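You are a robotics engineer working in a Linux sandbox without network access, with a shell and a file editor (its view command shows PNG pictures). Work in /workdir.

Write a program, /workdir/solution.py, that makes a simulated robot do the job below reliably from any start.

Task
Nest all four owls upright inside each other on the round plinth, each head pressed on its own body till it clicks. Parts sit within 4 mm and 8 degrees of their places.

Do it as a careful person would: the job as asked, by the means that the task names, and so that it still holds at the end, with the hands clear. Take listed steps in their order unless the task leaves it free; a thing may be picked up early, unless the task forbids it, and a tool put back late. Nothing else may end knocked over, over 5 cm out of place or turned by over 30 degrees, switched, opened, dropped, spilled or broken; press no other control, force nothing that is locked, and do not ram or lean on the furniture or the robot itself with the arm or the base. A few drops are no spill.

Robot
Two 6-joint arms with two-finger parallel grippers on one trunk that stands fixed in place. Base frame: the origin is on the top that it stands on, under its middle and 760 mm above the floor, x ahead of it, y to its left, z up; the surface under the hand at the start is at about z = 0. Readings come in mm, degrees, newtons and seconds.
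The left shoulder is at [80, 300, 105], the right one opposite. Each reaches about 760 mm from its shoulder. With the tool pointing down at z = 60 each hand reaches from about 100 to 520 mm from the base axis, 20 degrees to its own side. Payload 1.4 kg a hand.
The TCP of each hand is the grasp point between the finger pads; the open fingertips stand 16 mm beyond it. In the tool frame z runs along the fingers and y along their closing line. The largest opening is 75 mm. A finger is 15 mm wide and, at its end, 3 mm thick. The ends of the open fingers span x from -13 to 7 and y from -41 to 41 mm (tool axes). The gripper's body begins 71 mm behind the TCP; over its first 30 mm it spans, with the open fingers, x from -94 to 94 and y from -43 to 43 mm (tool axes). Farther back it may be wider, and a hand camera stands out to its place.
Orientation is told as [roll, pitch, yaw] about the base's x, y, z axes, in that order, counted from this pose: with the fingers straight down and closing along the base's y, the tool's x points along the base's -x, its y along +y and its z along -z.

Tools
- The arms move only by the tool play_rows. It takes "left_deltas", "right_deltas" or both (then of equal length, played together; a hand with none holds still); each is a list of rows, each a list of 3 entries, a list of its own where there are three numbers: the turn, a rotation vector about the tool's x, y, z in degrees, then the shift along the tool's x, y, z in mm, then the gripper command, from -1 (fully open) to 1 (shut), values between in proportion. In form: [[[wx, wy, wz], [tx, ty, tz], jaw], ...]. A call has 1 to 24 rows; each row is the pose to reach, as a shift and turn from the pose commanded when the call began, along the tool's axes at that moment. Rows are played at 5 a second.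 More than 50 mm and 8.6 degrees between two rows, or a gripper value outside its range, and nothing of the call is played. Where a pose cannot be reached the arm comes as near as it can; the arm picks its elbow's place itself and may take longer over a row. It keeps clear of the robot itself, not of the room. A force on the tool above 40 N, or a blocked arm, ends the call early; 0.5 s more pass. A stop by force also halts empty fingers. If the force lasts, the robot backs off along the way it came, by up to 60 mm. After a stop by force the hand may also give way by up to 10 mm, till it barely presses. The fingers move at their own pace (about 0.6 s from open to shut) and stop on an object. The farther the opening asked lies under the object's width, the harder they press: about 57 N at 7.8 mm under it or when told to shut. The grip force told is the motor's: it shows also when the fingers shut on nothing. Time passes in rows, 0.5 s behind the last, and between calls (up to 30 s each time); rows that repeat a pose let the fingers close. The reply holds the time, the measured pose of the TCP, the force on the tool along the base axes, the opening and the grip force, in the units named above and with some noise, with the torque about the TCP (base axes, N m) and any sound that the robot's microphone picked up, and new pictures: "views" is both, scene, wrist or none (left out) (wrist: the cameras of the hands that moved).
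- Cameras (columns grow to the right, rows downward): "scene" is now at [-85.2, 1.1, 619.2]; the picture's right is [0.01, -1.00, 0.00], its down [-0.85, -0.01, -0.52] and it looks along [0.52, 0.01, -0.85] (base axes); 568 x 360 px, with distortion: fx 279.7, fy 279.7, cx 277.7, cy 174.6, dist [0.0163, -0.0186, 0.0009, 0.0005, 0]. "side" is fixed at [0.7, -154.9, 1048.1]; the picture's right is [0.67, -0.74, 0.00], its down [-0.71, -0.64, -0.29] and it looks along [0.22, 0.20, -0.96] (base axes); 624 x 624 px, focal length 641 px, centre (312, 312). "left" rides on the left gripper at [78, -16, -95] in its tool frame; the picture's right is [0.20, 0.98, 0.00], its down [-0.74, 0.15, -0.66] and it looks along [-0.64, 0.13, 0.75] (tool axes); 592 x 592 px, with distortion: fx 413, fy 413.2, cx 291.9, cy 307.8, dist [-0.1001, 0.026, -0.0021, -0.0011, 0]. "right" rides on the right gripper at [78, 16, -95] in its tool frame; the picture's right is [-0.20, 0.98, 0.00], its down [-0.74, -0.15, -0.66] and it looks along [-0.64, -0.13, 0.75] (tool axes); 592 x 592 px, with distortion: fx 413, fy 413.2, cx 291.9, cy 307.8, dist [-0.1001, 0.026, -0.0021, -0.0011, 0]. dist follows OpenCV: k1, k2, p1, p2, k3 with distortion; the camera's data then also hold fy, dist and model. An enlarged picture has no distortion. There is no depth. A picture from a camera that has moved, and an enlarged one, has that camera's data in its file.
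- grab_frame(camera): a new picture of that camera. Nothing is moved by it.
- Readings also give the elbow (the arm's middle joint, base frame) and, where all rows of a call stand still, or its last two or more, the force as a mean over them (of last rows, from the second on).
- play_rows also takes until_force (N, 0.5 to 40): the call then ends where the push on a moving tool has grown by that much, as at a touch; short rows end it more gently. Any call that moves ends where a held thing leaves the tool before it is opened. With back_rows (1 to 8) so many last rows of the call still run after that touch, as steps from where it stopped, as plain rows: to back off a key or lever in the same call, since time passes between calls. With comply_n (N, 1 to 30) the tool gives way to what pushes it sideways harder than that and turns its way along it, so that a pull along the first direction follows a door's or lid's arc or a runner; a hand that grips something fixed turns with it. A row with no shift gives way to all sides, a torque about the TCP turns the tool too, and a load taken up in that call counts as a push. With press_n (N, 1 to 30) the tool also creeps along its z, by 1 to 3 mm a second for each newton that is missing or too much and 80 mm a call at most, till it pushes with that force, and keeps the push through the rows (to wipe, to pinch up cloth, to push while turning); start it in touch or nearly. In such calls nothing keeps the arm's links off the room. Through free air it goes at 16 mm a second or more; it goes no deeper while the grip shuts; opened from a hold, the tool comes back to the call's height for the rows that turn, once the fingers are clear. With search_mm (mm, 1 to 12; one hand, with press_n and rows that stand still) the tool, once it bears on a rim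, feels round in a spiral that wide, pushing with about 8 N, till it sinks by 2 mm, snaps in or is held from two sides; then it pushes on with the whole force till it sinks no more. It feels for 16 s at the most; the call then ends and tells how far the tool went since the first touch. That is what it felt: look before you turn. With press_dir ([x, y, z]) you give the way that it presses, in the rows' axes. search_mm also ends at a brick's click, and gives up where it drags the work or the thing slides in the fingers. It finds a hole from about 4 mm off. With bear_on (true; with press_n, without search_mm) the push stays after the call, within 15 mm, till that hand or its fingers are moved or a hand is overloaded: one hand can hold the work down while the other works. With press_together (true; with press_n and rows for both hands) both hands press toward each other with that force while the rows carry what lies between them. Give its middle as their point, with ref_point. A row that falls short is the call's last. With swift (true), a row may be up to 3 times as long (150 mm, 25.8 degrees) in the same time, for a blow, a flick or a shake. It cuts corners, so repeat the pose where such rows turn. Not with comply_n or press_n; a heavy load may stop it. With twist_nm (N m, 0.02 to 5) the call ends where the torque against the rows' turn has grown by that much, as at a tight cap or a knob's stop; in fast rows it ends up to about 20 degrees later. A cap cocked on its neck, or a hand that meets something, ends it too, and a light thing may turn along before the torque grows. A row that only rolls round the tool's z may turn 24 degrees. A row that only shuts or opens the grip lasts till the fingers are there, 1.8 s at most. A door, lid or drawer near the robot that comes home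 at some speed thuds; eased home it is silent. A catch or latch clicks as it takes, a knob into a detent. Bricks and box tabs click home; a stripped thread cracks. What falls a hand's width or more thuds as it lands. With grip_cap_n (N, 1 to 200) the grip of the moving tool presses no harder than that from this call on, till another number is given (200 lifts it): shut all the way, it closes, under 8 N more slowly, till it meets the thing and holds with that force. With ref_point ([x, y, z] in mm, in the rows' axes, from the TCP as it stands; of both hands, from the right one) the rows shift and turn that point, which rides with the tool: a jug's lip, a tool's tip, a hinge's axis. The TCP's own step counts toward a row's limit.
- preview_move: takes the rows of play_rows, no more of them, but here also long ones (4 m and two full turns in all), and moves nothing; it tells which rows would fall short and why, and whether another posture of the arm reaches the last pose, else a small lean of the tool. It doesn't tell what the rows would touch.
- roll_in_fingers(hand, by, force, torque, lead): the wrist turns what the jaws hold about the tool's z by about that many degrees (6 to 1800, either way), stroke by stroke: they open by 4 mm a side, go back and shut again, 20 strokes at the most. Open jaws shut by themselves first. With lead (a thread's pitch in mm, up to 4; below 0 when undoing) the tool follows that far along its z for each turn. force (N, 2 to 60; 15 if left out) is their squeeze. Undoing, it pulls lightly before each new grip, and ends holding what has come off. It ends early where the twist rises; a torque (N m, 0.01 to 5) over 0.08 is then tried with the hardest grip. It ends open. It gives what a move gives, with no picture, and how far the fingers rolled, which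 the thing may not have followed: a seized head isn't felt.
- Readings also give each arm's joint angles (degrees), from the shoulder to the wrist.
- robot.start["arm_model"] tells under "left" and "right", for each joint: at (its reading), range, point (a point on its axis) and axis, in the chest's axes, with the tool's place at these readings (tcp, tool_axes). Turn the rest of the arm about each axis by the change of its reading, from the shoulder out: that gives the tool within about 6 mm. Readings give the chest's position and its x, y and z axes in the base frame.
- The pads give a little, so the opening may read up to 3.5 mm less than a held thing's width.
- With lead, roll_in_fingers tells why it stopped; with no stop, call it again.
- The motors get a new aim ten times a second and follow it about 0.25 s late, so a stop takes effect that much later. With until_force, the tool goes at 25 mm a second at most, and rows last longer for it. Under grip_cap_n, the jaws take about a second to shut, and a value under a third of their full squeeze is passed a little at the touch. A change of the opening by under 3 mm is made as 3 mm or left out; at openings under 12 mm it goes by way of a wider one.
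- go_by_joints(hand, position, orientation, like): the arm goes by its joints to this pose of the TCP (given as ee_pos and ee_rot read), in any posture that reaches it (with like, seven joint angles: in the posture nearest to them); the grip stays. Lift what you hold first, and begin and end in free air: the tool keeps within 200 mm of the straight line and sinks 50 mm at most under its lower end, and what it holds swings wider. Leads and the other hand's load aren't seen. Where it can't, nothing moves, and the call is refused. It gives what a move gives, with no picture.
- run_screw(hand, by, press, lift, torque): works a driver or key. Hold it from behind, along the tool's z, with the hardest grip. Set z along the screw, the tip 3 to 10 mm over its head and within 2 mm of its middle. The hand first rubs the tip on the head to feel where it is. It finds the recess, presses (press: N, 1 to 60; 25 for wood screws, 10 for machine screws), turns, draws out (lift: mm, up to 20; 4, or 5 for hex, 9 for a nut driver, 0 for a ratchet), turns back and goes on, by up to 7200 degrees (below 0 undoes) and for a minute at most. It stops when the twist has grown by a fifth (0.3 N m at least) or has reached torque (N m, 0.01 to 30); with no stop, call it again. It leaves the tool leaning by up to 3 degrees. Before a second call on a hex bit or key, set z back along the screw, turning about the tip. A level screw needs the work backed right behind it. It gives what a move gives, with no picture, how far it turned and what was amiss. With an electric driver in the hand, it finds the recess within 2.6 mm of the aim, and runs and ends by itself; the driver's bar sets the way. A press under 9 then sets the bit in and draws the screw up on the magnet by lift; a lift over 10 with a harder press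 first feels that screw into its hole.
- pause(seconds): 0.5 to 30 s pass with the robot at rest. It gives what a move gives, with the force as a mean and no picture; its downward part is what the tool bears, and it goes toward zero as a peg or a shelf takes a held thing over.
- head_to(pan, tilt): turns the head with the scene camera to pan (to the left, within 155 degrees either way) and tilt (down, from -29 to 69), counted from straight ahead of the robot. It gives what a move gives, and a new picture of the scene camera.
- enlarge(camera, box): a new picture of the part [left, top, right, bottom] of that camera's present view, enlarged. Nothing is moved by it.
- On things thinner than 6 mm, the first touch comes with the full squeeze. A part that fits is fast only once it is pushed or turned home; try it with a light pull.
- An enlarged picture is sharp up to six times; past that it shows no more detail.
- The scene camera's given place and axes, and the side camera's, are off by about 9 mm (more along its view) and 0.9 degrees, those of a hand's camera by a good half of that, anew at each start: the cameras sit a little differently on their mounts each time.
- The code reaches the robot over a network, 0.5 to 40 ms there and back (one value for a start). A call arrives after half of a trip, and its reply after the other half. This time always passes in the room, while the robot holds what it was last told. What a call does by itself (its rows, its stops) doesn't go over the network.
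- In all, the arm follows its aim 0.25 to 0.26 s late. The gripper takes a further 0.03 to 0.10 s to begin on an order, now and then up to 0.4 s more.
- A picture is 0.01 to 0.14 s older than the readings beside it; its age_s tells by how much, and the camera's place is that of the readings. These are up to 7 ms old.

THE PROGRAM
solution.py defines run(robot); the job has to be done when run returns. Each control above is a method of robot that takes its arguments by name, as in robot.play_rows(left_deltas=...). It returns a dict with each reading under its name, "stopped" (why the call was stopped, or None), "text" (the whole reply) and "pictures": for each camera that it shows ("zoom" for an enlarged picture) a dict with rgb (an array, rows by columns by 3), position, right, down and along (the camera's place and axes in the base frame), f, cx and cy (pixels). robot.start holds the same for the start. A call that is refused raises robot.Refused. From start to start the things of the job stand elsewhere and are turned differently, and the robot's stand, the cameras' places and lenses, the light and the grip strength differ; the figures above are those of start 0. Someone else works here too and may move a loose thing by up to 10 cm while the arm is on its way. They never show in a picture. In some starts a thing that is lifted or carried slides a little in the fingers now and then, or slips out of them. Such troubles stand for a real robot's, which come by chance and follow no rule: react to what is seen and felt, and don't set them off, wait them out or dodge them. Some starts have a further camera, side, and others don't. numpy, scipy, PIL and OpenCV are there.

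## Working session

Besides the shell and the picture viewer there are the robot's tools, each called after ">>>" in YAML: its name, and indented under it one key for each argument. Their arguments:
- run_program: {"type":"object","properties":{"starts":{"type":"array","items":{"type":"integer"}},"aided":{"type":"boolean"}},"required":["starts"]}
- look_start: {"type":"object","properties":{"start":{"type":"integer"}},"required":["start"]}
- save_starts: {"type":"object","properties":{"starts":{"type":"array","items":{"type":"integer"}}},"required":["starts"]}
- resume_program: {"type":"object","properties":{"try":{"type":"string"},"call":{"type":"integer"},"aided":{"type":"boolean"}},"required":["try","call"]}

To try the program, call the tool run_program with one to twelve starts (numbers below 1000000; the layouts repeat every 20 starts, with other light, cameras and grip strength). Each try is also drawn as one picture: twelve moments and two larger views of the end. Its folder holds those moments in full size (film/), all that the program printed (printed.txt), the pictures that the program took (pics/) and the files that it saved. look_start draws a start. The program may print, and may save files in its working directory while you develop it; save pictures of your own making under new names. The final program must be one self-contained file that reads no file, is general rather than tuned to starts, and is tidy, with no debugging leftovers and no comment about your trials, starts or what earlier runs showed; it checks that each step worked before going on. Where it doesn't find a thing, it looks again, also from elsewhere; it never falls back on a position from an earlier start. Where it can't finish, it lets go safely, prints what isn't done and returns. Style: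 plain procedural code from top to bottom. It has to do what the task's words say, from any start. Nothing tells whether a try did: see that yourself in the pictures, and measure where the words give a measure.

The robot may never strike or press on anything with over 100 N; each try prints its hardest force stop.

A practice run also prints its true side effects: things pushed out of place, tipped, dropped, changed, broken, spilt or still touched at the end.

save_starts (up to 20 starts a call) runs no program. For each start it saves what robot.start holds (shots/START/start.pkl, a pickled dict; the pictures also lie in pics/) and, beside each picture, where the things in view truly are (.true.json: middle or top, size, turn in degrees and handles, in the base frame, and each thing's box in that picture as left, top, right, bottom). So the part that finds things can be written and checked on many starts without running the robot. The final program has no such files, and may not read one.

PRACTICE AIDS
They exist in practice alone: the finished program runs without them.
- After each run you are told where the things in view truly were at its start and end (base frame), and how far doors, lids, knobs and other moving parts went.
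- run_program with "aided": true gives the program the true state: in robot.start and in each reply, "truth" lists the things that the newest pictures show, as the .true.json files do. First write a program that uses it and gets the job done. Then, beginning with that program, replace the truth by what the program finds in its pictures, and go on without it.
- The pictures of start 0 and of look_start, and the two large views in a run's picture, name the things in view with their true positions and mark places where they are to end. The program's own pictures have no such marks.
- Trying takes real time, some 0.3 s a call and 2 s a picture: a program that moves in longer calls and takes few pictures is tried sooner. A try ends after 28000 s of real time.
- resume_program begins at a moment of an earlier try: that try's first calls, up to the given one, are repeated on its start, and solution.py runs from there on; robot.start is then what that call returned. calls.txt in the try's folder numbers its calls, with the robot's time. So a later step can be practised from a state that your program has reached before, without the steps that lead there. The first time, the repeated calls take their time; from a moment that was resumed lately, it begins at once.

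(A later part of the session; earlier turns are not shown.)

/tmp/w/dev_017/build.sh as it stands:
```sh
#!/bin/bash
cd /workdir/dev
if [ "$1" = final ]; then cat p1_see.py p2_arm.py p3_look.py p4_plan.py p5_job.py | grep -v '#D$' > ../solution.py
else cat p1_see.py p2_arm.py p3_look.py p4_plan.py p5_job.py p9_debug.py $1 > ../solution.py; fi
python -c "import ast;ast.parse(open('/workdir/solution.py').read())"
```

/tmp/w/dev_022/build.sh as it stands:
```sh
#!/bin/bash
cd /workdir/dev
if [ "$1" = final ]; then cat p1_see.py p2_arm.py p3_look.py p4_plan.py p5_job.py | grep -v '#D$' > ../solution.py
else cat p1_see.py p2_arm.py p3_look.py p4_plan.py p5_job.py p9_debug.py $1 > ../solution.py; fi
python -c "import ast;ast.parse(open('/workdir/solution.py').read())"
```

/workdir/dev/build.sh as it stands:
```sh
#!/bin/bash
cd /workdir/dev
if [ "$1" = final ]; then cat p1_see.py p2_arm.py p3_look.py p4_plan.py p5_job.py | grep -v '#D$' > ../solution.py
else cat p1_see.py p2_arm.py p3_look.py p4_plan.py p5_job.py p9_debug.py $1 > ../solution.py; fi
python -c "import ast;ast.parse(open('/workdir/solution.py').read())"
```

```bash
cd /workdir; ls; cat build.sh; wc -l dev/*.py; ls runs | tail -20
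```

```text
dev
pics
runs
shots
solution.py
start0
    82 dev/a1.py
    15 dev/b1.py
    40 dev/b2.py
    18 dev/b3.py
    49 dev/base0.py
    30 dev/chaos.py
    18 dev/colstat.py
    10 dev/data.py
    15 dev/dry.py
    22 dev/e1.py
    30 dev/e2.py
    39 dev/e3.py
    43 dev/e4.py
    86 dev/e5.py
    55 dev/e6.py
    27 dev/ik0.py
    24 dev/j1.py
    18 dev/j2.py
    15 dev/j3.py
    16 dev/j4.py
    16 dev/j5.py
    24 dev/kin.py
     8 dev/ld.py
    39 dev/lib.py
     4 dev/mo.py
    13 dev/mont.py
   492 dev/p1_see.py
   204 dev/p2_arm.py
   230 dev/p3_look.py
   287 dev/p4_plan.py
   538 dev/p5_job.py
    55 dev/p9_debug.py
    19 dev/scat.py
    19 dev/t1.py
    15 dev/t2.py
     6 dev/t3.py
     9 dev/t4.py
    13 dev/t5.py
    65 dev/t6.py
    19 dev/t7.py
   174 dev/v0.py
   257 dev/v1.py
   268 dev/v2.py
    28 dev/ws.py
    23 dev/x_body.py
  3477 total
021_start0
021_start16
021_start8
021_start9
022_start11
022_start12
022_start13
022_start4
022_start6
022_start7
023_start11
023_start14
023_start15
023_start17
023_start4
023_start6
024_start1
024_start18
024_start19
024_start2cat: build.sh: No such file or directory
```

```bash
cd /workdir; cat dev/p1_see.py
```

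```text
"""Nest the four owls on the plinth: bodies from the outside in, the baby, then heads from the inside out.

Lengths are in mm and angles in degrees. A part is a solid of revolution; where it lies is
told by its centre and its axis, which points from its foot to its top.
"""
from types import SimpleNamespace

import cv2
import numpy as np
from scipy.ndimage import maximum_filter1d, uniform_filter1d
from scipy.spatial.transform import Rotation

UP = np.array([0.0, 0.0, 1.0])
ROUND = np.linspace(0, 2 * np.pi, 96, endpoint=False)


class Trouble(Exception):
    """A step did not work out."""


class NestLost(Trouble):
    """The plinth and what stands on it don't show where they were."""


# ---------------------------------------------------------------- geometry

def dot(a, b):
    return np.sum(a * b, -1)


def length(vector):
    return np.linalg.norm(vector, axis=-1)


def unit(vector):
    return np.asarray(vector, float) / np.maximum(length(vector), 1e-12)[..., None]


def turn(vector):
    """Rotation matrix of a rotation vector in radians."""
    return Rotation.from_rotvec(vector).as_matrix()


def turn_of(matrix):
    return Rotation.from_matrix(matrix).as_rotvec()


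def angle(a, b):
    return np.degrees(np.arctan2(np.linalg.norm(np.cross(a, b)), np.dot(a, b)))


def swing(a, b):
    """The shortest rotation from direction a to direction b."""
    return turn(unit(np.cross(a, b)) * np.radians(angle(a, b)))


def square_to(vector, axis):
    return vector - dot(vector, axis)[..., None] * axis


def across(axis):
    first = unit(np.cross(axis, [1.0, 0, 0] if abs(axis[0]) < 0.8 else [0, 1.0, 0]))
    return first, np.cross(axis, first)


def spokes_of(axis):
    first, second = across(axis)
    return np.outer(np.cos(ROUND), first) + np.outer(np.sin(ROUND), second)


def axes_near(axis, spread):
    """Directions about 15 degrees apart, up to spread degrees from axis."""
    first, second = across(axis)
    found = [axis]
    for tilt in np.radians(np.arange(15, spread + 1, 15)):
        for way in np.linspace(0, 2 * np.pi, max(1, round(24 * np.sin(tilt))), endpoint=False):
            found.append(axis * np.cos(tilt) + (first * np.cos(way) + second * np.sin(way)) * np.sin(tilt))
    return found


# ---------------------------------------------------------------- the parts

HIDDEN, PAINTED, MOUTH, CREASE = range(4)

# Weights of the two colour ratios, and the range over which a pixel comes to count as that paint.
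PAINT = {'red': (1.0, -0.3, 0.17, 0.36), 'blue': (-0.6, -0.8, 0.28, 0.45), 'green': (-1.0, 0.55, 0.1, 0.28),
         'yellow': (-0.5, 1.0, 0.13, 0.33), 'brown': (1.0, -0.62, 0.04, 0.1)}


def make_part(name, colour, radius, height, seat, grip=None, steepest=None):
    """seat: height of its foot over the table once nested. grip: where it is pinched, from its foot.
    steepest: how far the tool may lean when it nests the part, for the hand's camera still to see the nest.

    The profile lists (radius, height) of the painted outside. A ring is a further edge: its kind,
    radius and height, and how its outside and its top must face a camera for it to show.
    """
    foot = [(0.73 * radius, 0), (0.92 * radius, 6), (radius, 14)]
    dome = [(radius * np.cos(a), height - 0.9 * radius * (1 - np.sin(a)))
            for a in np.radians([0, 12, 24, 36, 48, 60, 72, 82, 89])]
    kind, rim, rings = name.split()[-1], None, [(CREASE, 0.73 * radius, 0, (0.1, 1), -0.2)]
    if kind == 'body':
        profile, rim = foot + [(radius, height - 4)], 3
        rings += [(PAINTED, radius, height - 4, (0.08, 1), 0.02), (MOUTH, radius - 4.15, height, (0.1, 1), 0.15),
                  (CREASE, radius - 4.1, height, (-1, -0.3), 0.15), (MOUTH, radius - 4.15, height, (-0.3, 0.1), 0.8),
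                  (CREASE, radius, height - 4, (-0.2, 0.08), 0.8)]
    elif kind == 'head':
        profile, rim = [(radius, 0)] + dome, 0
        rings = [(PAINTED, radius, 0, (0.08, 1), -0.02), (MOUTH, radius - 2, 0, (-1, 1), -0.15)]
    elif kind == 'plinth':
        profile = [(radius, 0), (radius, 6.3), (radius - 0.6, 8), (33, height)]
        rings = [(CREASE, 33, height, (-1, 1), 0.1), (CREASE, 27.1, height, (-1, 1), 0.1),
                 (CREASE, 22.8, 13, (-1, -0.2), 0.1), (CREASE, 35, 13, (0, 1), 0.1)]
    else:
        profile = foot + dome
    return SimpleNamespace(name=name, kind=kind, colour=colour, radius=radius, height=height, seat=seat,
                           grip=grip, steepest=steepest, profile=np.array(profile, float), rim=rim, rings=rings)


PLINTH = make_part('plinth', 'brown', 48, 18, 0)
ORDER = [make_part('large body', 'red', 29, 48, 13, 34, 44),
         make_part('medium body', 'blue', 23.5, 40, 17, 29, 44),
         make_part('small body', 'green', 18, 32, 21, 22, 52),
         make_part('baby', 'yellow', 12.5, 44, 25, 27, 57),
         make_part('small head', 'green', 18, 34, 49, 15, 34),
         make_part('medium head', 'blue', 23.5, 44, 53, 18, 34),
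         make_part('large head', 'red', 29, 54, 57, 21, 26)]
LARGE_BODY, LARGE_HEAD = ORDER[0], ORDER[-1]
LARGE_OWL = make_part('large owl', 'red', 29, 98, 13)


def posed(part, centre, axis, match=0.0):
    return SimpleNamespace(part=part, centre=np.array(centre, float), axis=unit(axis), match=match)


def best_of(things):
    return max(things, key=lambda thing: thing.match)


def point_of(thing, level):
    """The point on the thing's axis that lies level mm over its foot."""
    return thing.centre + thing.axis * (level - thing.part.height / 2)


def moved(thing, position, axes):
    """A thing given in the tool's axes, in the base frame."""
    return posed(thing.part, position + axes @ thing.centre, axes @ thing.axis, thing.match)


def relative(thing, position, axes):
    return posed(thing.part, axes.T @ (thing.centre - position), axes.T @ thing.axis, thing.match)


def nested(part, base):
    """Where a part belongs, given where the plinth or a nested part is."""
    return posed(part, point_of(base, part.seat + part.height / 2 - base.part.seat), base.axis, base.match)


def surface_of(thing):
    profile = thing.part.profile
    rings = profile[:, 0, None, None] * spokes_of(thing.axis) + profile[:, 1, None, None] * thing.axis
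    return point_of(thing, 0) + rings.reshape(-1, 3)


# ---------------------------------------------------------------- pictures

def chroma(rgb, table):
    """Log brightness and two log colour ratios, counted from the colour of the table."""
    red, green, blue = np.moveaxis(np.log(rgb + 6), -1, 0)
    return np.stack([green, red - green - table[0], green - blue - table[1]], -1).astype(np.float32)


def table_colour(picture):
    light, first, second = np.moveaxis(chroma(cv2.blur(picture['rgb'].astype(np.float32), (3, 3)), (0, 0)), 2, 0)
    wood = (first > 0.02) & (first < 0.3) & (second > 0.16) & (second < 0.45) & (light > 4.3)
    return (np.median(first[wood]), np.median(second[wood])) if wood.sum() > 2000 else (0.17, 0.28)


def make_view(picture, table):
    """A picture without distortion, with its camera.

    'free' marks the pixels that nothing is known to hide; what lies in 'bodies' shows through their mouths only.
    """
    rgb = np.ascontiguousarray(picture['rgb'])
    focal = np.array([picture['f'], picture.get('fy', picture['f'])], float)
    middle = np.array([picture['cx'], picture['cy']], float) - 0.5
    if picture.get('dist') is not None:
        matrix = np.array([[focal[0], 0, middle[0]], [0, focal[1], middle[1]], [0, 0, 1]])
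        rgb = cv2.undistort(rgb, matrix, np.array(picture['dist'], float))
    rgb = cv2.GaussianBlur(rgb.astype(np.float32), (0, 0), 0.8)
    left, _, right = np.linalg.svd(np.array([picture['right'], picture['down'], picture['along']], float))
    return SimpleNamespace(rgb=rgb, image=chroma(rgb, table), table=table, focal=focal, middle=middle,
                           position=np.array(picture['position'], float), axes=left @ right,
                           free=np.ones(rgb.shape[:2], np.uint8), bodies=[])


def paint_share(image, colour):
    first, second, low, high = PAINT[colour]
    share = np.clip((first * image[..., 1] + second * image[..., 2] - low) / (high - low), 0, 1)
    if colour == 'yellow':
        share *= np.clip((image[..., 1] + 0.2) / 0.1, 0, 1)
    if colour == 'brown':
        share *= np.clip((0.36 - image[..., 1] + 0.3 * image[..., 2]) / 0.1, 0, 1)
    return share


def project(view, points):
    local = (points - view.position) @ view.axes.T
    return local[..., :2] / np.maximum(local[..., 2:], 1.0) * view.focal + view.middle


def ray(view, pixel):
    return unit(np.append((pixel - view.middle) / view.focal, 1.0) @ view.axes)


def scale_at(view, point):
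    """Pixels per mm."""
    return view.focal[0] / max((point - view.position) @ view.axes[2], 30)


def sample(image, pixels):
    pixels = pixels.astype(np.float32)
    return cv2.remap(image, pixels[..., 0], pixels[..., 1], cv2.INTER_LINEAR, borderMode=cv2.BORDER_REPLICATE)


def in_sight(view, pixels):
    height, width = view.free.shape
    inside = (pixels > 4).all(-1) & (pixels < [width - 5, height - 5]).all(-1)
    index = np.where(inside[..., None], pixels, 0).astype(int)
    return inside & (view.free[index[..., 1], index[..., 0]] > 0)


def unhidden(view, points):
    shows = in_sight(view, project(view, points))
    for body in view.bodies:
        rim, sight = point_of(body, body.part.height), view.position - points
        depth = (rim - points) @ body.axis
        crossing = points + sight * (depth / np.maximum(sight @ body.axis, 1e-6))[:, None]
        shows &= (depth < 0) | (np.linalg.norm(crossing - rim, axis=1) < body.part.radius - 5.3)
    return shows


def polygon(view, points):
    return cv2.convexHull(project(view, points).astype(np.float32))[:, 0]


def behind(view, *solids):
    """The view with what these convex solids hide taken out."""
    free = view.free.copy()
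    for points in solids:
        corners = np.round(polygon(view, points)).astype(np.int32)
        cv2.fillConvexPoly(free, corners, 0)
        cv2.polylines(free, [corners], True, 0, 5)
    return SimpleNamespace(**{**vars(view), 'free': free})


# ---------------------------------------------------------------- fitting a shape to a picture

def outline(view, solid, count):
    """Evenly spaced points on a solid's outline, their outward normals, and the corners they lie between."""
    flat = project(view, solid)
    order = cv2.convexHull(flat.astype(np.float32), returnPoints=False)[:, 0]
    order = np.append(order, order[0])
    steps = np.diff(flat[order], axis=0)
    lengths = np.linalg.norm(steps, axis=1) + 1e-9
    run = np.append(0, np.cumsum(lengths))
    at = (np.arange(count) + 0.5) / count * run[-1]
    k = np.searchsorted(run, at) - 1
    share = ((at - run[k]) / lengths[k])[:, None]
    normals = np.stack([steps[k, 1], -steps[k, 0]], 1) / lengths[k, None]
    normals *= np.sign(np.sum(normals * (flat[order[k]] - flat[order].mean(0)), 1))[:, None]
    points = solid[order[k]] * (1 - share) + solid[order[k + 1]] * share
    return points, normals, np.stack([order[k], order[k + 1]], 1)


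def ring_normals(view, ring):
    flat = project(view, ring)
    along = np.roll(flat, -1, 0) - np.roll(flat, 1, 0)
    normals = np.stack([along[:, 1], -along[:, 0]], 1) / (np.linalg.norm(along, axis=1)[:, None] + 1e-9)
    return normals * np.sign(np.sum(normals * (flat - flat.mean(0)), 1))[:, None]


def mouth_shows(view, thing):
    if thing.part.rim is None:
        return False
    rim = point_of(thing, thing.part.profile[thing.part.rim, 1])
    return (view.position - rim) @ (rim - thing.centre) > 0


def edges_of(view, thing):
    """Points on the edges that should show, their normals in the picture, and their kinds."""
    points, normals, corners = outline(view, surface_of(thing), 120)
    kinds = np.full(len(points), PAINTED)
    if mouth_shows(view, thing):
        kinds[(corners // len(ROUND) == thing.part.rim).all(1)] = HIDDEN
    found = [(points, normals, kinds)]
    spokes = spokes_of(thing.axis)
    for kind, radius, level, (least, most), upward in thing.part.rings:
        ring = point_of(thing, level) + radius * spokes
        sight = view.position - ring
        sight /= np.linalg.norm(sight, axis=1)[:, None]
        facing = np.sum(sight * spokes, 1)
        shows = (facing > least) & (facing < most) & (sight @ thing.axis * np.sign(upward) > abs(upward))
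        found.append((ring, ring_normals(view, ring) * (-1 if kind == PAINTED else 1), np.where(shows, kind, HIDDEN)))
    points, normals, kinds = (np.concatenate(column) for column in zip(*found))
    return points[kinds != HIDDEN], normals[kinds != HIDDEN], kinds[kinds != HIDDEN]


def seek_edges(view, colour, points, normals, kinds, reach, scale):
    """How many mm along each normal the picture's edge lies, within reach, and how clear it is."""
    pixels = project(view, points)
    pace = max(1.0, reach * scale / 16)
    narrow, deep = int(np.clip(round(scale / pace), 2, 8)), max(round(4 * scale / pace), 4)
    half = int(np.ceil(reach * scale / pace)) + 1
    steps = np.arange(-half - deep, half + narrow + 6) * pace
    grid = pixels[:, None] + steps[None, :, None] * normals[:, None]
    sideways = np.stack([-normals[:, 1], normals[:, 0]], 1)[:, None]
    colours = sum(sample(view.rgb, grid + shift * sideways) for shift in (-3, -1.5, 0, 1.5, 3)) / 5
    lines = chroma(colours, view.table)
    slope = np.gradient(lines, axis=1)
    slope -= uniform_filter1d(slope, 11, axis=1)
    sharp = np.sqrt(slope ** 2 @ [1, 3, 3])
    paint = paint_share(lines, colour)
    inside = np.roll(maximum_filter1d(paint, deep, axis=1), deep // 2 + 1, 1)
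    outside = np.roll(uniform_filter1d(paint, narrow, axis=1), -narrow // 2 - 2, 1)
    score = np.select([kinds[:, None] == PAINTED, kinds[:, None] == MOUTH],
                      [np.sqrt(sharp) * (0.25 + 0.75 * inside) * (1 - 0.9 * outside),
                       np.sqrt(np.maximum(slope[..., 0] * (1 - outside), 0))], np.sqrt(sharp))
    steep = np.linalg.norm(np.gradient(colours, axis=1), axis=2)
    score *= (steep >= np.roll(steep, 1, 1)) & (steep >= np.roll(steep, -1, 1)) & (np.abs(steps) <= half * pace)
    best = np.maximum(np.argmax(score / (1 + 0.5 * (steps / (reach * scale)) ** 2), 1), 1)
    rows = np.arange(len(best))
    before, peak, after = (steep[rows, best + k] for k in (-1, 0, 1))
    between = np.clip(0.5 * (before - after) / np.minimum(before - 2 * peak + after, -1e-9), -0.5, 0.5)
    clear = np.clip((score[rows, best] - 0.06) / 0.08, 0, 1) * unhidden(view, points)
    return (steps[best] + pace * between) / scale, clear


def edge_gradient(view, points, normals, scale):
    """How far each edge moves along its normal when its point moves in space."""
    local = (points - view.position) @ view.axes.T
    flat = normals * view.focal
    gradient = np.column_stack([flat, -np.sum(flat * local[:, :2], 1) / local[:, 2]])
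    return gradient / local[:, 2:] @ view.axes / scale


def robust_step(gradients, misses, weights, widths, damping):
    step = np.zeros(gradients.shape[1])
    for width in widths:
        weighted = gradients.T * (weights / (1 + ((misses - gradients @ step) / width) ** 2) ** 2)
        step = np.linalg.solve(weighted @ gradients + damping * np.eye(len(step)), weighted @ misses)
    return step


def fit(view, thing, reaches=(5, 5, 3, 3, 2, 2, 1.2, 1.2, 1, 1), freedom=5):
    """Move the thing till its edges lie on the picture's. 'match' is the share of them that do.

    With a freedom of 2 it only slides sideways, with 3 also along its axis, with 5 it tilts too.
    """
    for reach in reaches:
        scale = scale_at(view, thing.centre)
        if not 40 < (thing.centre - view.position) @ view.axes[2] < 2000:
            return posed(thing.part, thing.centre, thing.axis)
        points, normals, kinds = edges_of(view, thing)
        if len(points) < 20:
            return posed(thing.part, thing.centre, thing.axis)
        misses, clear = seek_edges(view, thing.part.colour, points, normals, kinds, reach, scale)
        shifts = edge_gradient(view, points, normals, scale)
        slides = np.array([*across(thing.axis), thing.axis])
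        tilts = slides[:2] / 25
        gradients = np.column_stack([shifts @ slides.T, np.cross(points - thing.centre, shifts) @ tilts.T])
        gradients[:, freedom:] = 0
        widths = np.maximum(reach / np.array([2, 4, 8, 8]), 0.4 / scale)
        step = robust_step(gradients, misses, clear, widths, 0.003 * reach ** 2)
        agree = clear * (np.abs(misses - gradients @ step) < max(0.3, 0.9 / scale))
        match = agree.sum() / max(unhidden(view, points).sum(), (0.4 if freedom == 5 else 0.2) * len(points))
        thing = posed(thing.part, thing.centre + step[:3] @ slides, turn(step[3:] @ tilts) @ thing.axis, match)
    return thing


def guesses(view, thing, slack, spread):
    """Rough poses near the thing's, by how well its painted area covers the picture's paint; best first."""
    part, scale, pixel = thing.part, scale_at(view, thing.centre), project(view, thing.centre)
    size = int(part.height / 2 + 0.75 * part.radius + 12)
    steps = np.arange(-size - slack, size + slack + 1)
    grid = pixel + np.stack(np.meshgrid(steps, steps), -1) * scale
    free = in_sight(view, grid).astype(np.float32)
    paint = sample(cv2.GaussianBlur(paint_share(view.image, part.colour), (0, 0), 0.4 * scale), grid)
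    if part.kind != 'body':
        faces = np.zeros_like(paint)
        for contour in cv2.findContours(np.uint8(paint > 0.5), cv2.RETR_EXTERNAL, cv2.CHAIN_APPROX_SIMPLE)[0]:
            cv2.fillConvexPoly(faces, cv2.convexHull(contour), 0.7)
        paint = np.maximum(paint, faces)
    paint *= free
    found = []
    for axis in axes_near(thing.axis, spread):
        trial = posed(part, thing.centre, axis)
        surface, area = surface_of(trial), np.zeros((2 * size + 1, 2 * size + 1), np.float32)
        cv2.fillConvexPoly(area, np.int32((polygon(view, surface) - pixel) / scale + size + 0.5), 1)
        around = cv2.dilate(area, np.ones((11, 11)))
        if mouth_shows(view, trial):
            rim = surface.reshape(-1, len(ROUND), 3)[part.rim]
            cv2.fillConvexPoly(area, np.int32((polygon(view, rim) - pixel) / scale + size + 0.5), 0)
        expected = np.maximum(cv2.matchTemplate(free, area, cv2.TM_CCORR), 0.6 * area.sum())
        stray = cv2.matchTemplate(paint, around - area, cv2.TM_CCORR)
        _, cover, _, at = cv2.minMaxLoc(cv2.matchTemplate(paint, area, cv2.TM_CCORR) / (expected + stray + 100))
        sight = ray(view, pixel + (np.array(at) - slack) * scale)
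        centre = view.position + sight * view.focal[0] / scale / (sight @ view.axes[2])
        found.append(posed(part, centre, swing(thing.centre - view.position, sight) @ axis, cover))
    return sorted(found, key=lambda guess: -guess.match)


def mouth_scores(view, points, radius):
    """How much each point looks like the middle of a mouth that faces the camera: a light lip round a dark inside."""
    sight, light = unit(points - view.position), np.ascontiguousarray(view.image[..., 0])
    first = unit(np.cross(sight, view.axes[1]))
    rises = []
    for way in ROUND[::8]:
        spoke = first * np.cos(way) + np.cross(sight, first) * np.sin(way)
        inside, *lip = (sample(light, project(view, points + (radius - inward) * spoke)) for inward in (8, 4, 2, 0))
        rises.append(np.max(lip, 0) - inside)
    return np.sort(rises, 0)[:4].mean(0) * in_sight(view, project(view, points))


def facing_guess(view, thing, slack):
    """The likeliest pose of a body that shows the camera its mouth, and so none of its paint."""
    axis, steps = unit(view.position - thing.centre), np.arange(-slack, slack + 1, 1.5)
    rims = thing.centre + axis * thing.part.height / 2 + np.stack(np.meshgrid(steps, steps), -1) @ across(axis)
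    rim = rims.reshape(-1, 3)[np.argmax(mouth_scores(view, rims, thing.part.radius))]
    axis = unit(view.position - rim)
    return posed(thing.part, rim - axis * thing.part.height / 2, axis)


def locate(view, thing, slack, spread=0):
    """The best fit within slack mm and spread degrees of where the thing is thought to be."""
    starts = []
    for guess in guesses(view, thing, slack, spread):
        if len(starts) < (3 if spread < 60 else 8) and all(angle(guess.axis, other.axis) > 20 for other in starts):
            starts.append(guess)
            if guess.match < 0.25:
                break
    if thing.part.kind == 'body' and angle(thing.axis, view.position - thing.centre) < spread + 15:
        starts.append(facing_guess(view, thing, slack))
    rough = sorted((fit(view, guess, (8, 5, 5, 3, 2)) for guess in starts), key=lambda seen: -seen.match)
    return best_of(fit(view, seen) for seen in rough[:3])


def search(view, thing, slack, spread=0):
    """Like locate, but also nearer to the camera and farther off, till the fit is good."""
    best = posed(thing.part, thing.centre, thing.axis)
    for depth in (0, -12, 12, -24, 24, -36, 36):
        if abs(depth) <= slack and best.match < 0.7:
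            guess = posed(thing.part, thing.centre + depth * unit(thing.centre - view.position), thing.axis)
            best = best_of([best, locate(view, guess, slack, spread)])
    return best


def finger_corners(opening, side):
    """The last 28 mm of a finger in the tool's axes; the first four corners are its tip."""
    corners = []
    for z, back, gap, thick_front, thick_back in ((16, -4.95, -0.09, 2.66, 2.66), (-12, -29.3, 0.62, 6.96, 6.0)):
        for x, thick in ((7, thick_front), (back, thick_back)):
            corners += [[x, side * (opening / 2 + gap), z], [x, side * (opening / 2 + gap + thick), z]]
    return np.array(corners, float)


def camera_shift(view, position, axes, opening):
    """How far a hand's camera truly sits from its given place, in the tool's axes, by where the fingers show."""
    contrast = view.image[..., 0] + 2 * view.image[..., 2]
    scale = scale_at(view, position)
    shift = None
    for _ in range(5):
        fingers = [position + finger_corners(opening, side) @ axes.T - (0 if shift is None else shift)
                   for side in (-1, 1)]
        points, normals, corners = (np.concatenate(column) for column in zip(*(outline(view, f, 70) for f in fingers)))
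        points, normals = points[(corners < 4).any(1)], normals[(corners < 4).any(1)]
        if shift is None:
            steps = np.arange(-22.5, 23, 1.5)
            shifts = np.stack(np.meshgrid(steps, steps, steps), -1).reshape(-1, 3)
            pixels = project(view, points[None] - shifts[:, None])
            rise = sample(contrast, pixels + normals * scale) - sample(contrast, pixels - normals * scale)
            shift = shifts[np.argmax(np.clip(rise, -0.5, 0.5).mean(1))]
            continue
        steps = np.arange(-1.5 * scale, 1.5 * scale, 0.5)
        lines = sample(contrast, project(view, points)[:, None] + steps[None, :, None] * normals[:, None])
        rise = np.maximum(np.gradient(lines, axis=1), 0) ** 4 + 1e-12
        misses = (rise * steps).sum(1) / rise.sum(1) / scale
        gradients = edge_gradient(view, points, normals, scale)
        step = robust_step(gradients, misses, 1.0, (1, 0.5, 0.3, 0.3), 1e-3)
        shift = shift - step
    return axes.T @ shift, np.mean(np.abs(misses - gradients @ step) < 0.3)
```

```bash
cd /workdir; cat dev/p2_arm.py dev/p3_look.py; cat dev/build.sh
```

```text
# ---------------------------------------------------------------- the arms

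SIDE = {'left': 1.0, 'right': -1.0}
POINTING_DOWN = np.diag([-1.0, 1.0, -1.0])
ARM_BASE = np.array([60.0, -300.0, 105.0])
UPPER_ARM, FOREARM, FOREARM_BEND = 264.0, 252.2, np.radians(13.76)
LOWEST = np.array([-120, -88, 2, -88, 2, -118])
HIGHEST = np.array([150, 118, 175, 88, 178, 118])
STICKS = np.array([0.2, 0.55, 0.45, 0.28, 0.22, 0.28])      # degrees of lead at which a joint begins to move
STIFFNESS = np.array([80, 80, 80, 10, 10, 10]) * 1000.0     # N mm per radian


def mirror_of(hand):
    """The left arm is the mirror image of the right one."""
    return np.array([1.0, -SIDE[hand], 1.0])


def heading_of(radians):
    return np.stack([np.cos(radians), np.sin(radians), 0 * radians], -1)


def joint_angles(hand, position, axes):
    """The six joint angles for a pose of the tool, or for many; NaN where the arm is too short."""
    x, z = axes[..., 0] * mirror_of(hand), axes[..., 2] * mirror_of(hand)
    wrist = position * mirror_of(hand) - 44.0 * x - 166.3 * z - ARM_BASE
    q1 = np.arctan2(wrist[..., 1], wrist[..., 0])
    out, normal = heading_of(q1), heading_of(q1 + np.pi / 2)
    link = unit(square_to(z, normal))
    far, high = dot(wrist - 74.0 * link, out) - 20.0, dot(wrist - 74.0 * link, UP)
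    cosine = (far ** 2 + high ** 2 - UPPER_ARM ** 2 - FOREARM ** 2) / (2 * UPPER_ARM * FOREARM)
    bend = np.arccos(np.where(np.abs(cosine) <= 1, cosine, np.nan))
    q2 = np.arctan2(far, high) - np.arctan2(FOREARM * np.sin(bend), UPPER_ARM + FOREARM * np.cos(bend))
    q3 = bend + FOREARM_BEND
    q4 = np.pi - np.arctan2(dot(link, out), -link[..., 2]) - q2 - q3
    q5 = np.pi / 2 - np.arcsin(np.clip(dot(z, normal), -1, 1))
    back = np.cross(normal, link)
    return np.degrees(np.stack([q1, q2, q3, q4, q5, np.arctan2(dot(x, np.cross(z, back)), dot(x, back))], -1))


def tool_pose(hand, angles):
    q1, q2, q3, q4, q5, q6 = np.radians(angles)
    link = turn([0, 0, q1]) @ turn([0, q2 + q3 + q4 - np.pi, 0])
    axes = link @ turn([np.pi / 2 - q5, 0, 0]) @ turn([0, 0, -q6]) @ POINTING_DOWN
    fore = q2 + q3 - FOREARM_BEND
    wrist = turn([0, 0, q1]) @ [20 + UPPER_ARM * np.sin(q2) + FOREARM * np.sin(fore), 0,
                                UPPER_ARM * np.cos(q2) + FOREARM * np.cos(fore)]
    position = ARM_BASE + wrist - 74.0 * link[:, 2] + axes @ [44.0, 0, 166.3]
    return position * mirror_of(hand), axes * np.outer(mirror_of(hand), mirror_of(hand))


def leeway(angles):
    """Degrees left to the nearest joint limit."""
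    return np.nan_to_num(np.minimum(angles - LOWEST, HIGHEST - angles).min(-1), nan=-999)


def reach_for(hand, position, axes):
    angles = joint_angles(hand, position, axes)
    if leeway(angles) < 0:
        raise Trouble('a pose is out of reach')
    return angles


def jacobian(hand, angles, point):
    """How a point that rides with the tool moves, in mm for a degree of each joint."""
    def place(at):
        position, axes = tool_pose(hand, at)
        return position + axes @ point
    return np.array([place(angles + step) - place(angles - step) for step in np.eye(6) * 0.5]).T


def pose(cell, hand):
    axes = Rotation.from_euler('xyz', cell.read[hand + '_ee_rot'], degrees=True).as_matrix() @ POINTING_DOWN
    return np.array(cell.read[hand + '_ee_pos'], float), axes


def joints(cell, hand):
    """The joint angles as read, refined by the tool's pose, which is told more finely."""
    told = np.delete(np.array(cell.read[hand + '_joint angles'], float), 2)
    fine = joint_angles(hand, *pose(cell, hand))
    return fine if np.abs(fine - told).max() < 1 else told


def opening(cell, hand):
    return cell.read[hand + '_opening']


def blocked(cell, hand):
    return length(cell.read[hand + '_wrist_force']) > 11


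def rows_for(cell, hand, path):
    position, axes = tool_pose(hand, cell.aim[hand])
    jaw = float(np.clip(1 - cell.width[hand] / 37.5, -1, 1))
    return [[np.degrees(turn_of(axes.T @ turned)).tolist(), (axes.T @ (place - position)).tolist(), jaw]
            for place, turned in (tool_pose(hand, angles) for angles in path)]


def play(cell, hand, path, **options):
    """Play joint angles as rows. cell.aim keeps the angles last commanded."""
    for first in range(0, len(path), 24):
        piece = path[first:first + 24]
        cell.read = cell.robot.play_rows(**{hand + '_deltas': rows_for(cell, hand, piece)}, **options)
        cell.aim[hand] = piece[-1]
        cell.clicked |= any(sound in str(cell.read.get('heard')) for sound in ('snap', 'click'))
        if cell.read['stopped'] or 'out of reach' in cell.read['text']:
            cell.aim[hand] = joints(cell, hand)
            raise Trouble('the %s arm stopped: %s' % (hand, cell.read['stopped'] or 'out of reach'))


def can_pass(cell, hand, path):
    """Whether the arm can pass through these angles without meeting the robot."""
    some = path[::-1][::len(path) // 24 + 1][::-1]
    reply = cell.robot.preview_move(**{hand + '_deltas': rows_for(cell, hand, some)})
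    trace('preview', reply['text'][:110]) if 'every row is in reach' not in reply['text'].lower() else None  #D
    return 'every row is in reach' in reply['text'].lower()


def row_count(start, end, pace):
    turned = np.degrees(np.linalg.norm(turn_of(start[1].T @ end[1])))
    return int(max(1, np.ceil(np.linalg.norm(end[0] - start[0]) / pace), np.ceil(turned / 8)))


def joint_path(hand, first, last, pace=40):
    count = row_count(tool_pose(hand, first), tool_pose(hand, last), pace)
    while True:
        path = [first + (last - first) * k / count for k in range(count + 1)]
        poses = [tool_pose(hand, angles) for angles in path]
        if all(row_count(a, b, pace) == 1 for a, b in zip(poses, poses[1:])):
            return path[1:]
        count += 1


def go_joints(cell, hand, angles, pace=40):
    play(cell, hand, joint_path(hand, cell.aim[hand], angles, pace))


def go_straight(cell, hand, position, axes, pace=20):
    start = tool_pose(hand, cell.aim[hand])
    count, spin = row_count(start, (position, axes), pace), turn_of(start[1].T @ axes)
    play(cell, hand, [reach_for(hand, start[0] + (position - start[0]) * k / count, start[1] @ turn(spin * k / count))
                      for k in range(1, count + 1)])


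def set_fingers(cell, hand, width, **options):
    cell.width[hand] = width
    play(cell, hand, [cell.aim[hand]], **options)


def ease(cell, hand):
    """Stop pushing: aim at where the arm is."""
    now = joints(cell, hand)
    go_joints(cell, hand, now + np.clip(cell.aim[hand] - now, -STICKS, STICKS) / 2)


def settle(cell, hand, position, axes, within):
    """Go to a pose, then lead each joint by what its friction holds back."""
    go_straight(cell, hand, position, axes)
    goal = cell.aim[hand]
    for _ in range(3):
        miss = goal - joints(cell, hand)
        if length(position - pose(cell, hand)[0]) < within or np.abs(miss).max() > 4 or blocked(cell, hand):
            break
        go_joints(cell, hand, np.clip(cell.aim[hand] + miss, goal - 1.5, goal + 1.5))


def steer(cell, hand, point, target, within, tries=10):
    """Bring a point of the tool onto a target with the shoulder and two wrist joints; the others stay stuck."""
    used = [1, 3, 4]
    lead, before = np.array([0.55, 0.33, 0.28]), None
    for _ in range(tries):
        position, axes = pose(cell, hand)
        miss, now = target - position - axes @ point, joints(cell, hand)
        levers = jacobian(hand, now, point)[:, used]
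        if np.linalg.norm(miss[:2]) < within and abs(miss[2]) < 1.8:
            break
        if abs(miss[2]) < 1.8:
            wanted = np.append(0, np.linalg.solve(levers[:2, 1:], miss[:2]))
        else:
            wanted = np.linalg.solve(levers, miss)
        way = np.sign(wanted) * (np.abs(wanted) * np.linalg.norm(levers, axis=0) > 0.7 * within)
        if not way.any() or np.abs(wanted).max() > 15:
            break
        if before is not None:
            stuck = (way != 0) & (way == before[0]) & (np.abs(wanted) > 0.6 * np.abs(before[1]))
            lead = np.where(stuck, np.minimum(lead + 0.12, 1.2), np.where(way * before[0] < 0, 0.8 * lead, lead))
        aim = now + 0.4 * np.clip(cell.aim[hand] - now, -0.7, 0.7)
        aim[used] = np.where(way != 0, now[used] + wanted + way * lead, aim[used])
        go_joints(cell, hand, aim, pace=8)
        before = way, wanted
        if blocked(cell, hand):
            trace('BLOCKED', cell.read[hand + '_wrist_force'])  #D
            ease(cell, hand)
            break
    position, axes = pose(cell, hand)
    return target - position - axes @ point


def lower_by_shoulder(cell, hand, point, depth):
    """Lower a point of the tool by one joint alone, so that the friction of the others cannot throw it aside."""
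    now = joints(cell, hand)
    now[1] += depth / -jacobian(hand, now, point)[2, 1] + np.sign(depth) * STICKS[1]
    go_joints(cell, hand, now, pace=6)


# ---------------------------------------------------------------- looking

BARE, FLAT, CLUTTER = range(3)
RESTING = {'body': [(0, 100), (168, 180)], 'baby': [(0, 8), (82, 100)], 'head': [(0, 18), (78, 180)]}     # tilts


def begin(robot):
    """The state of the job, with each hand's camera measured against its fingers."""
    cell = SimpleNamespace(robot=robot, read=robot.start, aim={}, width={}, cameras={}, head_error=np.zeros(3),
                           plinth=None, nest_lost=True, obstacles=[], in_nest=[], play={}, parked=set(),
                           ground=None, holding=None, clicked=False, tried=[])
    for hand in SIDE:
        cell.aim[hand], cell.width[hand] = joints(cell, hand), 75
        cell.cameras[hand] = mounted_camera(cell, hand, robot.start['pictures'][hand])
    return cell


def mounted_camera(cell, hand, picture):
    position, axes = pose(cell, hand)
    camera = make_view(picture, table_colour(picture))
    shift, quality = camera_shift(camera, position, axes, opening(cell, hand))
    camera.position, camera.axes = axes.T @ (camera.position - position) + shift, camera.axes @ axes
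    trace('camera', hand, shift, quality)  #D
    return camera


def look(cell, name, points=None, margin=0):
    """A camera's whole view, or an enlarged one of what lies within margin mm of the points."""
    camera = SimpleNamespace(**vars(cell.cameras[name]))
    if name in SIDE:
        position, axes = pose(cell, name)
        camera.position, camera.axes = position + axes @ camera.position, camera.axes @ axes.T
    if points is None:
        picture = cell.robot.grab_frame(camera=name)['pictures'][name]
    else:
        pixels = project(camera, np.array(points))
        wide = margin * np.array([[scale_at(camera, point)] for point in points])
        size = np.array(camera.free.shape[::-1])
        low = np.clip((pixels - wide).min(0), 0, size - 50)
        high = np.clip((pixels + wide).max(0), low + 50, size)
        picture = cell.robot.enlarge(camera=name, box=[int(edge) for edge in (*low, *high)])['pictures']['zoom']
    view = make_view(picture, camera.table)
    view.position, view.axes = camera.position, camera.axes
    return view


def correct_head(cell, shift):
    """A hand's camera shows a thing off by shift from the head's: all that the head has shown is off so."""
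    cell.head_error = cell.head_error + shift * [1, 1, 0]
    cell.cameras['scene'].position = cell.cameras['scene'].position + shift * [1, 1, 0]
    for thing in cell.obstacles + [cell.plinth]:
        thing.centre = thing.centre + shift


def at_level(view, sight, level):
    return view.position + sight * (level - view.position[2]) / min(sight[2], -0.05)


def patches(view, colour):
    """Points at about a part's height behind the patches of a colour that have about a part's size."""
    mask = cv2.morphologyEx(np.uint8(paint_share(view.image, colour) > 0.5), cv2.MORPH_CLOSE, np.ones((5, 5)))
    _, _, boxes, middles = cv2.connectedComponentsWithStats(mask & view.free)
    found = []
    for box, middle in sorted(zip(boxes[1:], middles[1:]), key=lambda patch: -patch[0][4]):
        point = at_level(view, ray(view, middle), 25)
        scale = scale_at(view, point)
        if (box[4] > 70 * scale ** 2 and box[2:4].max() < 150 * scale and -20 < point[0] < 560 and abs(point[1]) < 600
                and all(np.linalg.norm(point - other) > 22 for other in found)):
            found.append(point)
    return found


def mouths(view, body):
    """Rough poses of the body where something like its mouth faces the camera."""
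    rims = np.stack(np.meshgrid(np.arange(0, 540, 3.0), np.arange(-570, 571, 3.0), [body.height]), -1)[:, :, 0]
    scores, found = mouth_scores(view, rims, body.radius), []
    while scores.max() > 0.25 and len(found) < 4:
        rim = rims.reshape(-1, 3)[np.argmax(scores)]
        scores[length(rims - rim) < 25] = 0
        axis = unit(view.position - rim)
        found.append(fit(view, posed(body, rim - axis * body.height / 2, axis)))
    return [thing for thing in found if thing.match > 0.5]


def on_paper(view, thing):
    """Whether the thing is only a picture on the leaflet."""
    steps = np.column_stack([np.cos(ROUND), np.sin(ROUND)]) * scale_at(view, thing.centre)
    ring = project(view, thing.centre) + steps[None] * (thing.part.radius + np.array([14, 30]))[:, None, None]
    around = sample(view.image, ring)
    return np.mean((around[..., 2] < -0.08) & (around[..., 0] > 4.9), axis=1).max() > 0.6


def merit(thing):
    """How well a loose thing fits its picture, less how unlikely it is to rest at its tilt."""
    tilt = angle(thing.axis, UP)
    off = min(max(least - tilt, tilt - most, 0) for least, most in RESTING[thing.part.kind])
    return thing.match - min(0.015 * off, 0.2) - 0.06 * (tilt > 120)


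def likeliest(view, thing):
    """An outline tells neither one end from the other nor whether a thing leans to the camera or away: try all."""
    sight = unit(thing.centre - view.position)
    mirrored = thing.axis - 2 * dot(thing.axis, sight) * sight
    return max([thing] + [fit(view, posed(thing.part, thing.centre, axis), (5, 3, 3, 2, 2, 1.2, 1.2, 1))
                          for axis in (mirrored, -mirrored, -thing.axis)], key=merit)


def recognise(view, part, point, slack):
    """The part, whichever way it lies, near a point."""
    seen = locate(view, posed(part, point, UP), slack, 0 if part is PLINTH else 30)
    if part is PLINTH:
        return seen
    if seen.match < 0.75 or angle(seen.axis, UP) > 9:
        seen = max(seen, locate(view, posed(part, point, UP), slack, 180), locate(view, posed(part, point, -UP), slack),
                   key=merit)
    return likeliest(view, seen)


def on_table(view, thing):
    """The thing moved along the line of sight till it lies on the table, which tells distance better than size."""
    level = thing.centre[2] - surface_of(thing)[:, 2].min() + (0 if thing.part is PLINTH else 4)
    return posed(thing.part, at_level(view, unit(thing.centre - view.position), level), thing.axis, thing.match)


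def nest_solids(cell):
    return [nested(part, cell.plinth) for part in cell.in_nest]


def off_nest(cell, point):
    return not cell.in_nest or np.linalg.norm((point - cell.plinth.centre)[:2]) > 45


def identify(cell, view, part, point):
    """The part, if something of its shape and size lies on the table at this point."""
    seen = recognise(view, part, point, 25)
    placed = on_table(view, seen)
    far = np.linalg.norm(seen.centre - view.position) / np.linalg.norm(placed.centre - view.position)
    trace_seen(view, 'spot far %.2f paper %d' % (far, on_paper(view, placed)), seen, quiet=True)  #D
    if seen.match < 0.45 or abs(far - 1) > 0.15 or on_paper(view, placed) or not off_nest(cell, placed.centre):
        return None
    return placed


def clear_of_nest(cell, view):
    return behind(view, *(surface_of(thing) for thing in nest_solids(cell)))


def pick_out(cell, part, name, places, least):
    """Which of the places holds the part, with at least this merit. A body must not look more like its owl's head."""
    rival = next((other for other in ORDER if other.colour == part.colour and other.kind == 'head' != part.kind), None)
    found = []
    for point in places:
        view = clear_of_nest(cell, look(cell, name, [point], 58))
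        thing = identify(cell, view, part, point)
        if thing:
            lead = merit(thing) - (merit(recognise(view, rival, point, 25)) if rival else 0)
            trace('   lead', lead)  #D
            if lead > 0.15 and merit(thing) > 0.75:
                return thing
            found.append((lead, thing))
    needed = 0.1 if len(found) < 2 else -0.1
    return max([(needed, None)] + [pair for pair in found if merit(pair[1]) > least], key=lambda pair: pair[0])[1]


def find_plinth(cell, view, point):
    """The plinth, with whatever stands on it, if it is what lies at this point."""
    if not cell.in_nest:
        return identify(cell, view, PLINTH, point)
    body = search(view, posed(LARGE_BODY, at_level(view, unit(point - view.position), 37), UP), 30)
    body.centre = at_level(view, unit(body.centre - view.position), 37)
    seen = fit(behind(view, surface_of(body)), nested(PLINTH, posed(LARGE_BODY, body.centre, UP)), freedom=2)
    return seen if min(body.match, seen.match) > 0.4 and not on_paper(view, seen) else None


def map_ground(cell, things):
    """What the head's picture shows at each pixel: bare table, something flat like a board, or clutter."""
    view = cell.cameras['scene']
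    image = cv2.medianBlur(view.image, 5)
    wooden = np.abs(image[..., 1:]).max(-1) < 0.13
    ground = np.where(wooden, np.where(image[..., 0] < np.median(image[..., 0][wooden]) - 0.22, FLAT, BARE), CLUTTER)
    robot = np.array([[x, y, 0.0] for x in (-40, 125) for y in (-700, 700)])
    known = behind(view, robot, *(surface_of(thing) for thing in things)).free == 0
    return cv2.dilate(np.uint8(np.where(known, np.minimum(ground, FLAT), ground)), np.ones((5, 5)))


def ground_behind(cell, points):
    pixels = np.clip(project(cell.cameras['scene'], points), 0, np.array(cell.ground.shape[::-1]) - 1).astype(int)
    return cell.ground[pixels[..., 1], pixels[..., 0]]


def loose_things(cell, view):
    """Rough poses of all that looks like a part that is not yet nested, each with the point where it shows."""
    loose, found = [part for part in ORDER if part not in cell.in_nest], []
    for colour in dict.fromkeys(part.colour for part in loose):
        for point in (point for point in patches(view, colour) if off_nest(cell, point)):
            rough = best_of(locate(view, posed(part, point, UP), 22) for part in loose if part.colour == colour)
            found.append((on_table(view, rough), point))
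    for body in (part for part in loose if part.kind == 'body'):
        things = (on_table(view, rough) for rough in mouths(view, body))
        found += [(thing, thing.centre) for thing in things if off_nest(cell, thing.centre)]
    return found


def survey(cell, part, name, least):
    """Look over the table with a camera. Notes the plinth and what is in the way, and returns the part."""
    areas = [[[x, middle + y, 20.0] for x in (60, 500) for y in (-190, 190)] for middle in (-330, 0, 330)]
    tiles = [look(cell, name)] if name in SIDE else [look(cell, name, area, 20) for area in areas]
    if cell.nest_lost:
        plinths = [find_plinth(cell, tile, point) for tile in tiles for point in patches(tile, 'brown')[:4]]
        if any(plinths):
            centre = best_of(filter(None, plinths)).centre
            cell.plinth, cell.nest_lost = posed(PLINTH, [*centre[:2], PLINTH.height / 2], UP), False
    if cell.plinth is None:
        return None
    cell.plinth.centre[2] = PLINTH.height / 2
    found = [pair for tile in tiles for pair in loose_things(cell, clear_of_nest(cell, tile))]
    obstacles, places = [rough for rough, _ in found if rough.match > 0.3], []
    for rough, point in sorted(found, key=lambda pair: length(pair[1] - cell.plinth.centre)):
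        if rough.part.colour == part.colour and all(length(point - other) > 15 for other in places):
            places.append(point)
    thing = pick_out(cell, part, name, places[:8], least)
    if thing:
        cell.obstacles = [other for other in obstacles + cell.obstacles * (name in SIDE)
                          if length(other.centre - thing.centre) > part.radius + 5]
        trace_things([thing, cell.plinth])  #D
    if name == 'scene':
        cell.ground = map_ground(cell, obstacles + nest_solids(cell) + [cell.plinth] + [thing] * bool(thing))
    return thing


#!/bin/bash
cd /workdir/dev
if [ "$1" = final ]; then cat p1_see.py p2_arm.py p3_look.py p4_plan.py p5_job.py | grep -v '#D$' > ../solution.py
else cat p1_see.py p2_arm.py p3_look.py p4_plan.py p5_job.py p9_debug.py $1 > ../solution.py; fi
python -c "import ast;ast.parse(open('/workdir/solution.py').read())"
```

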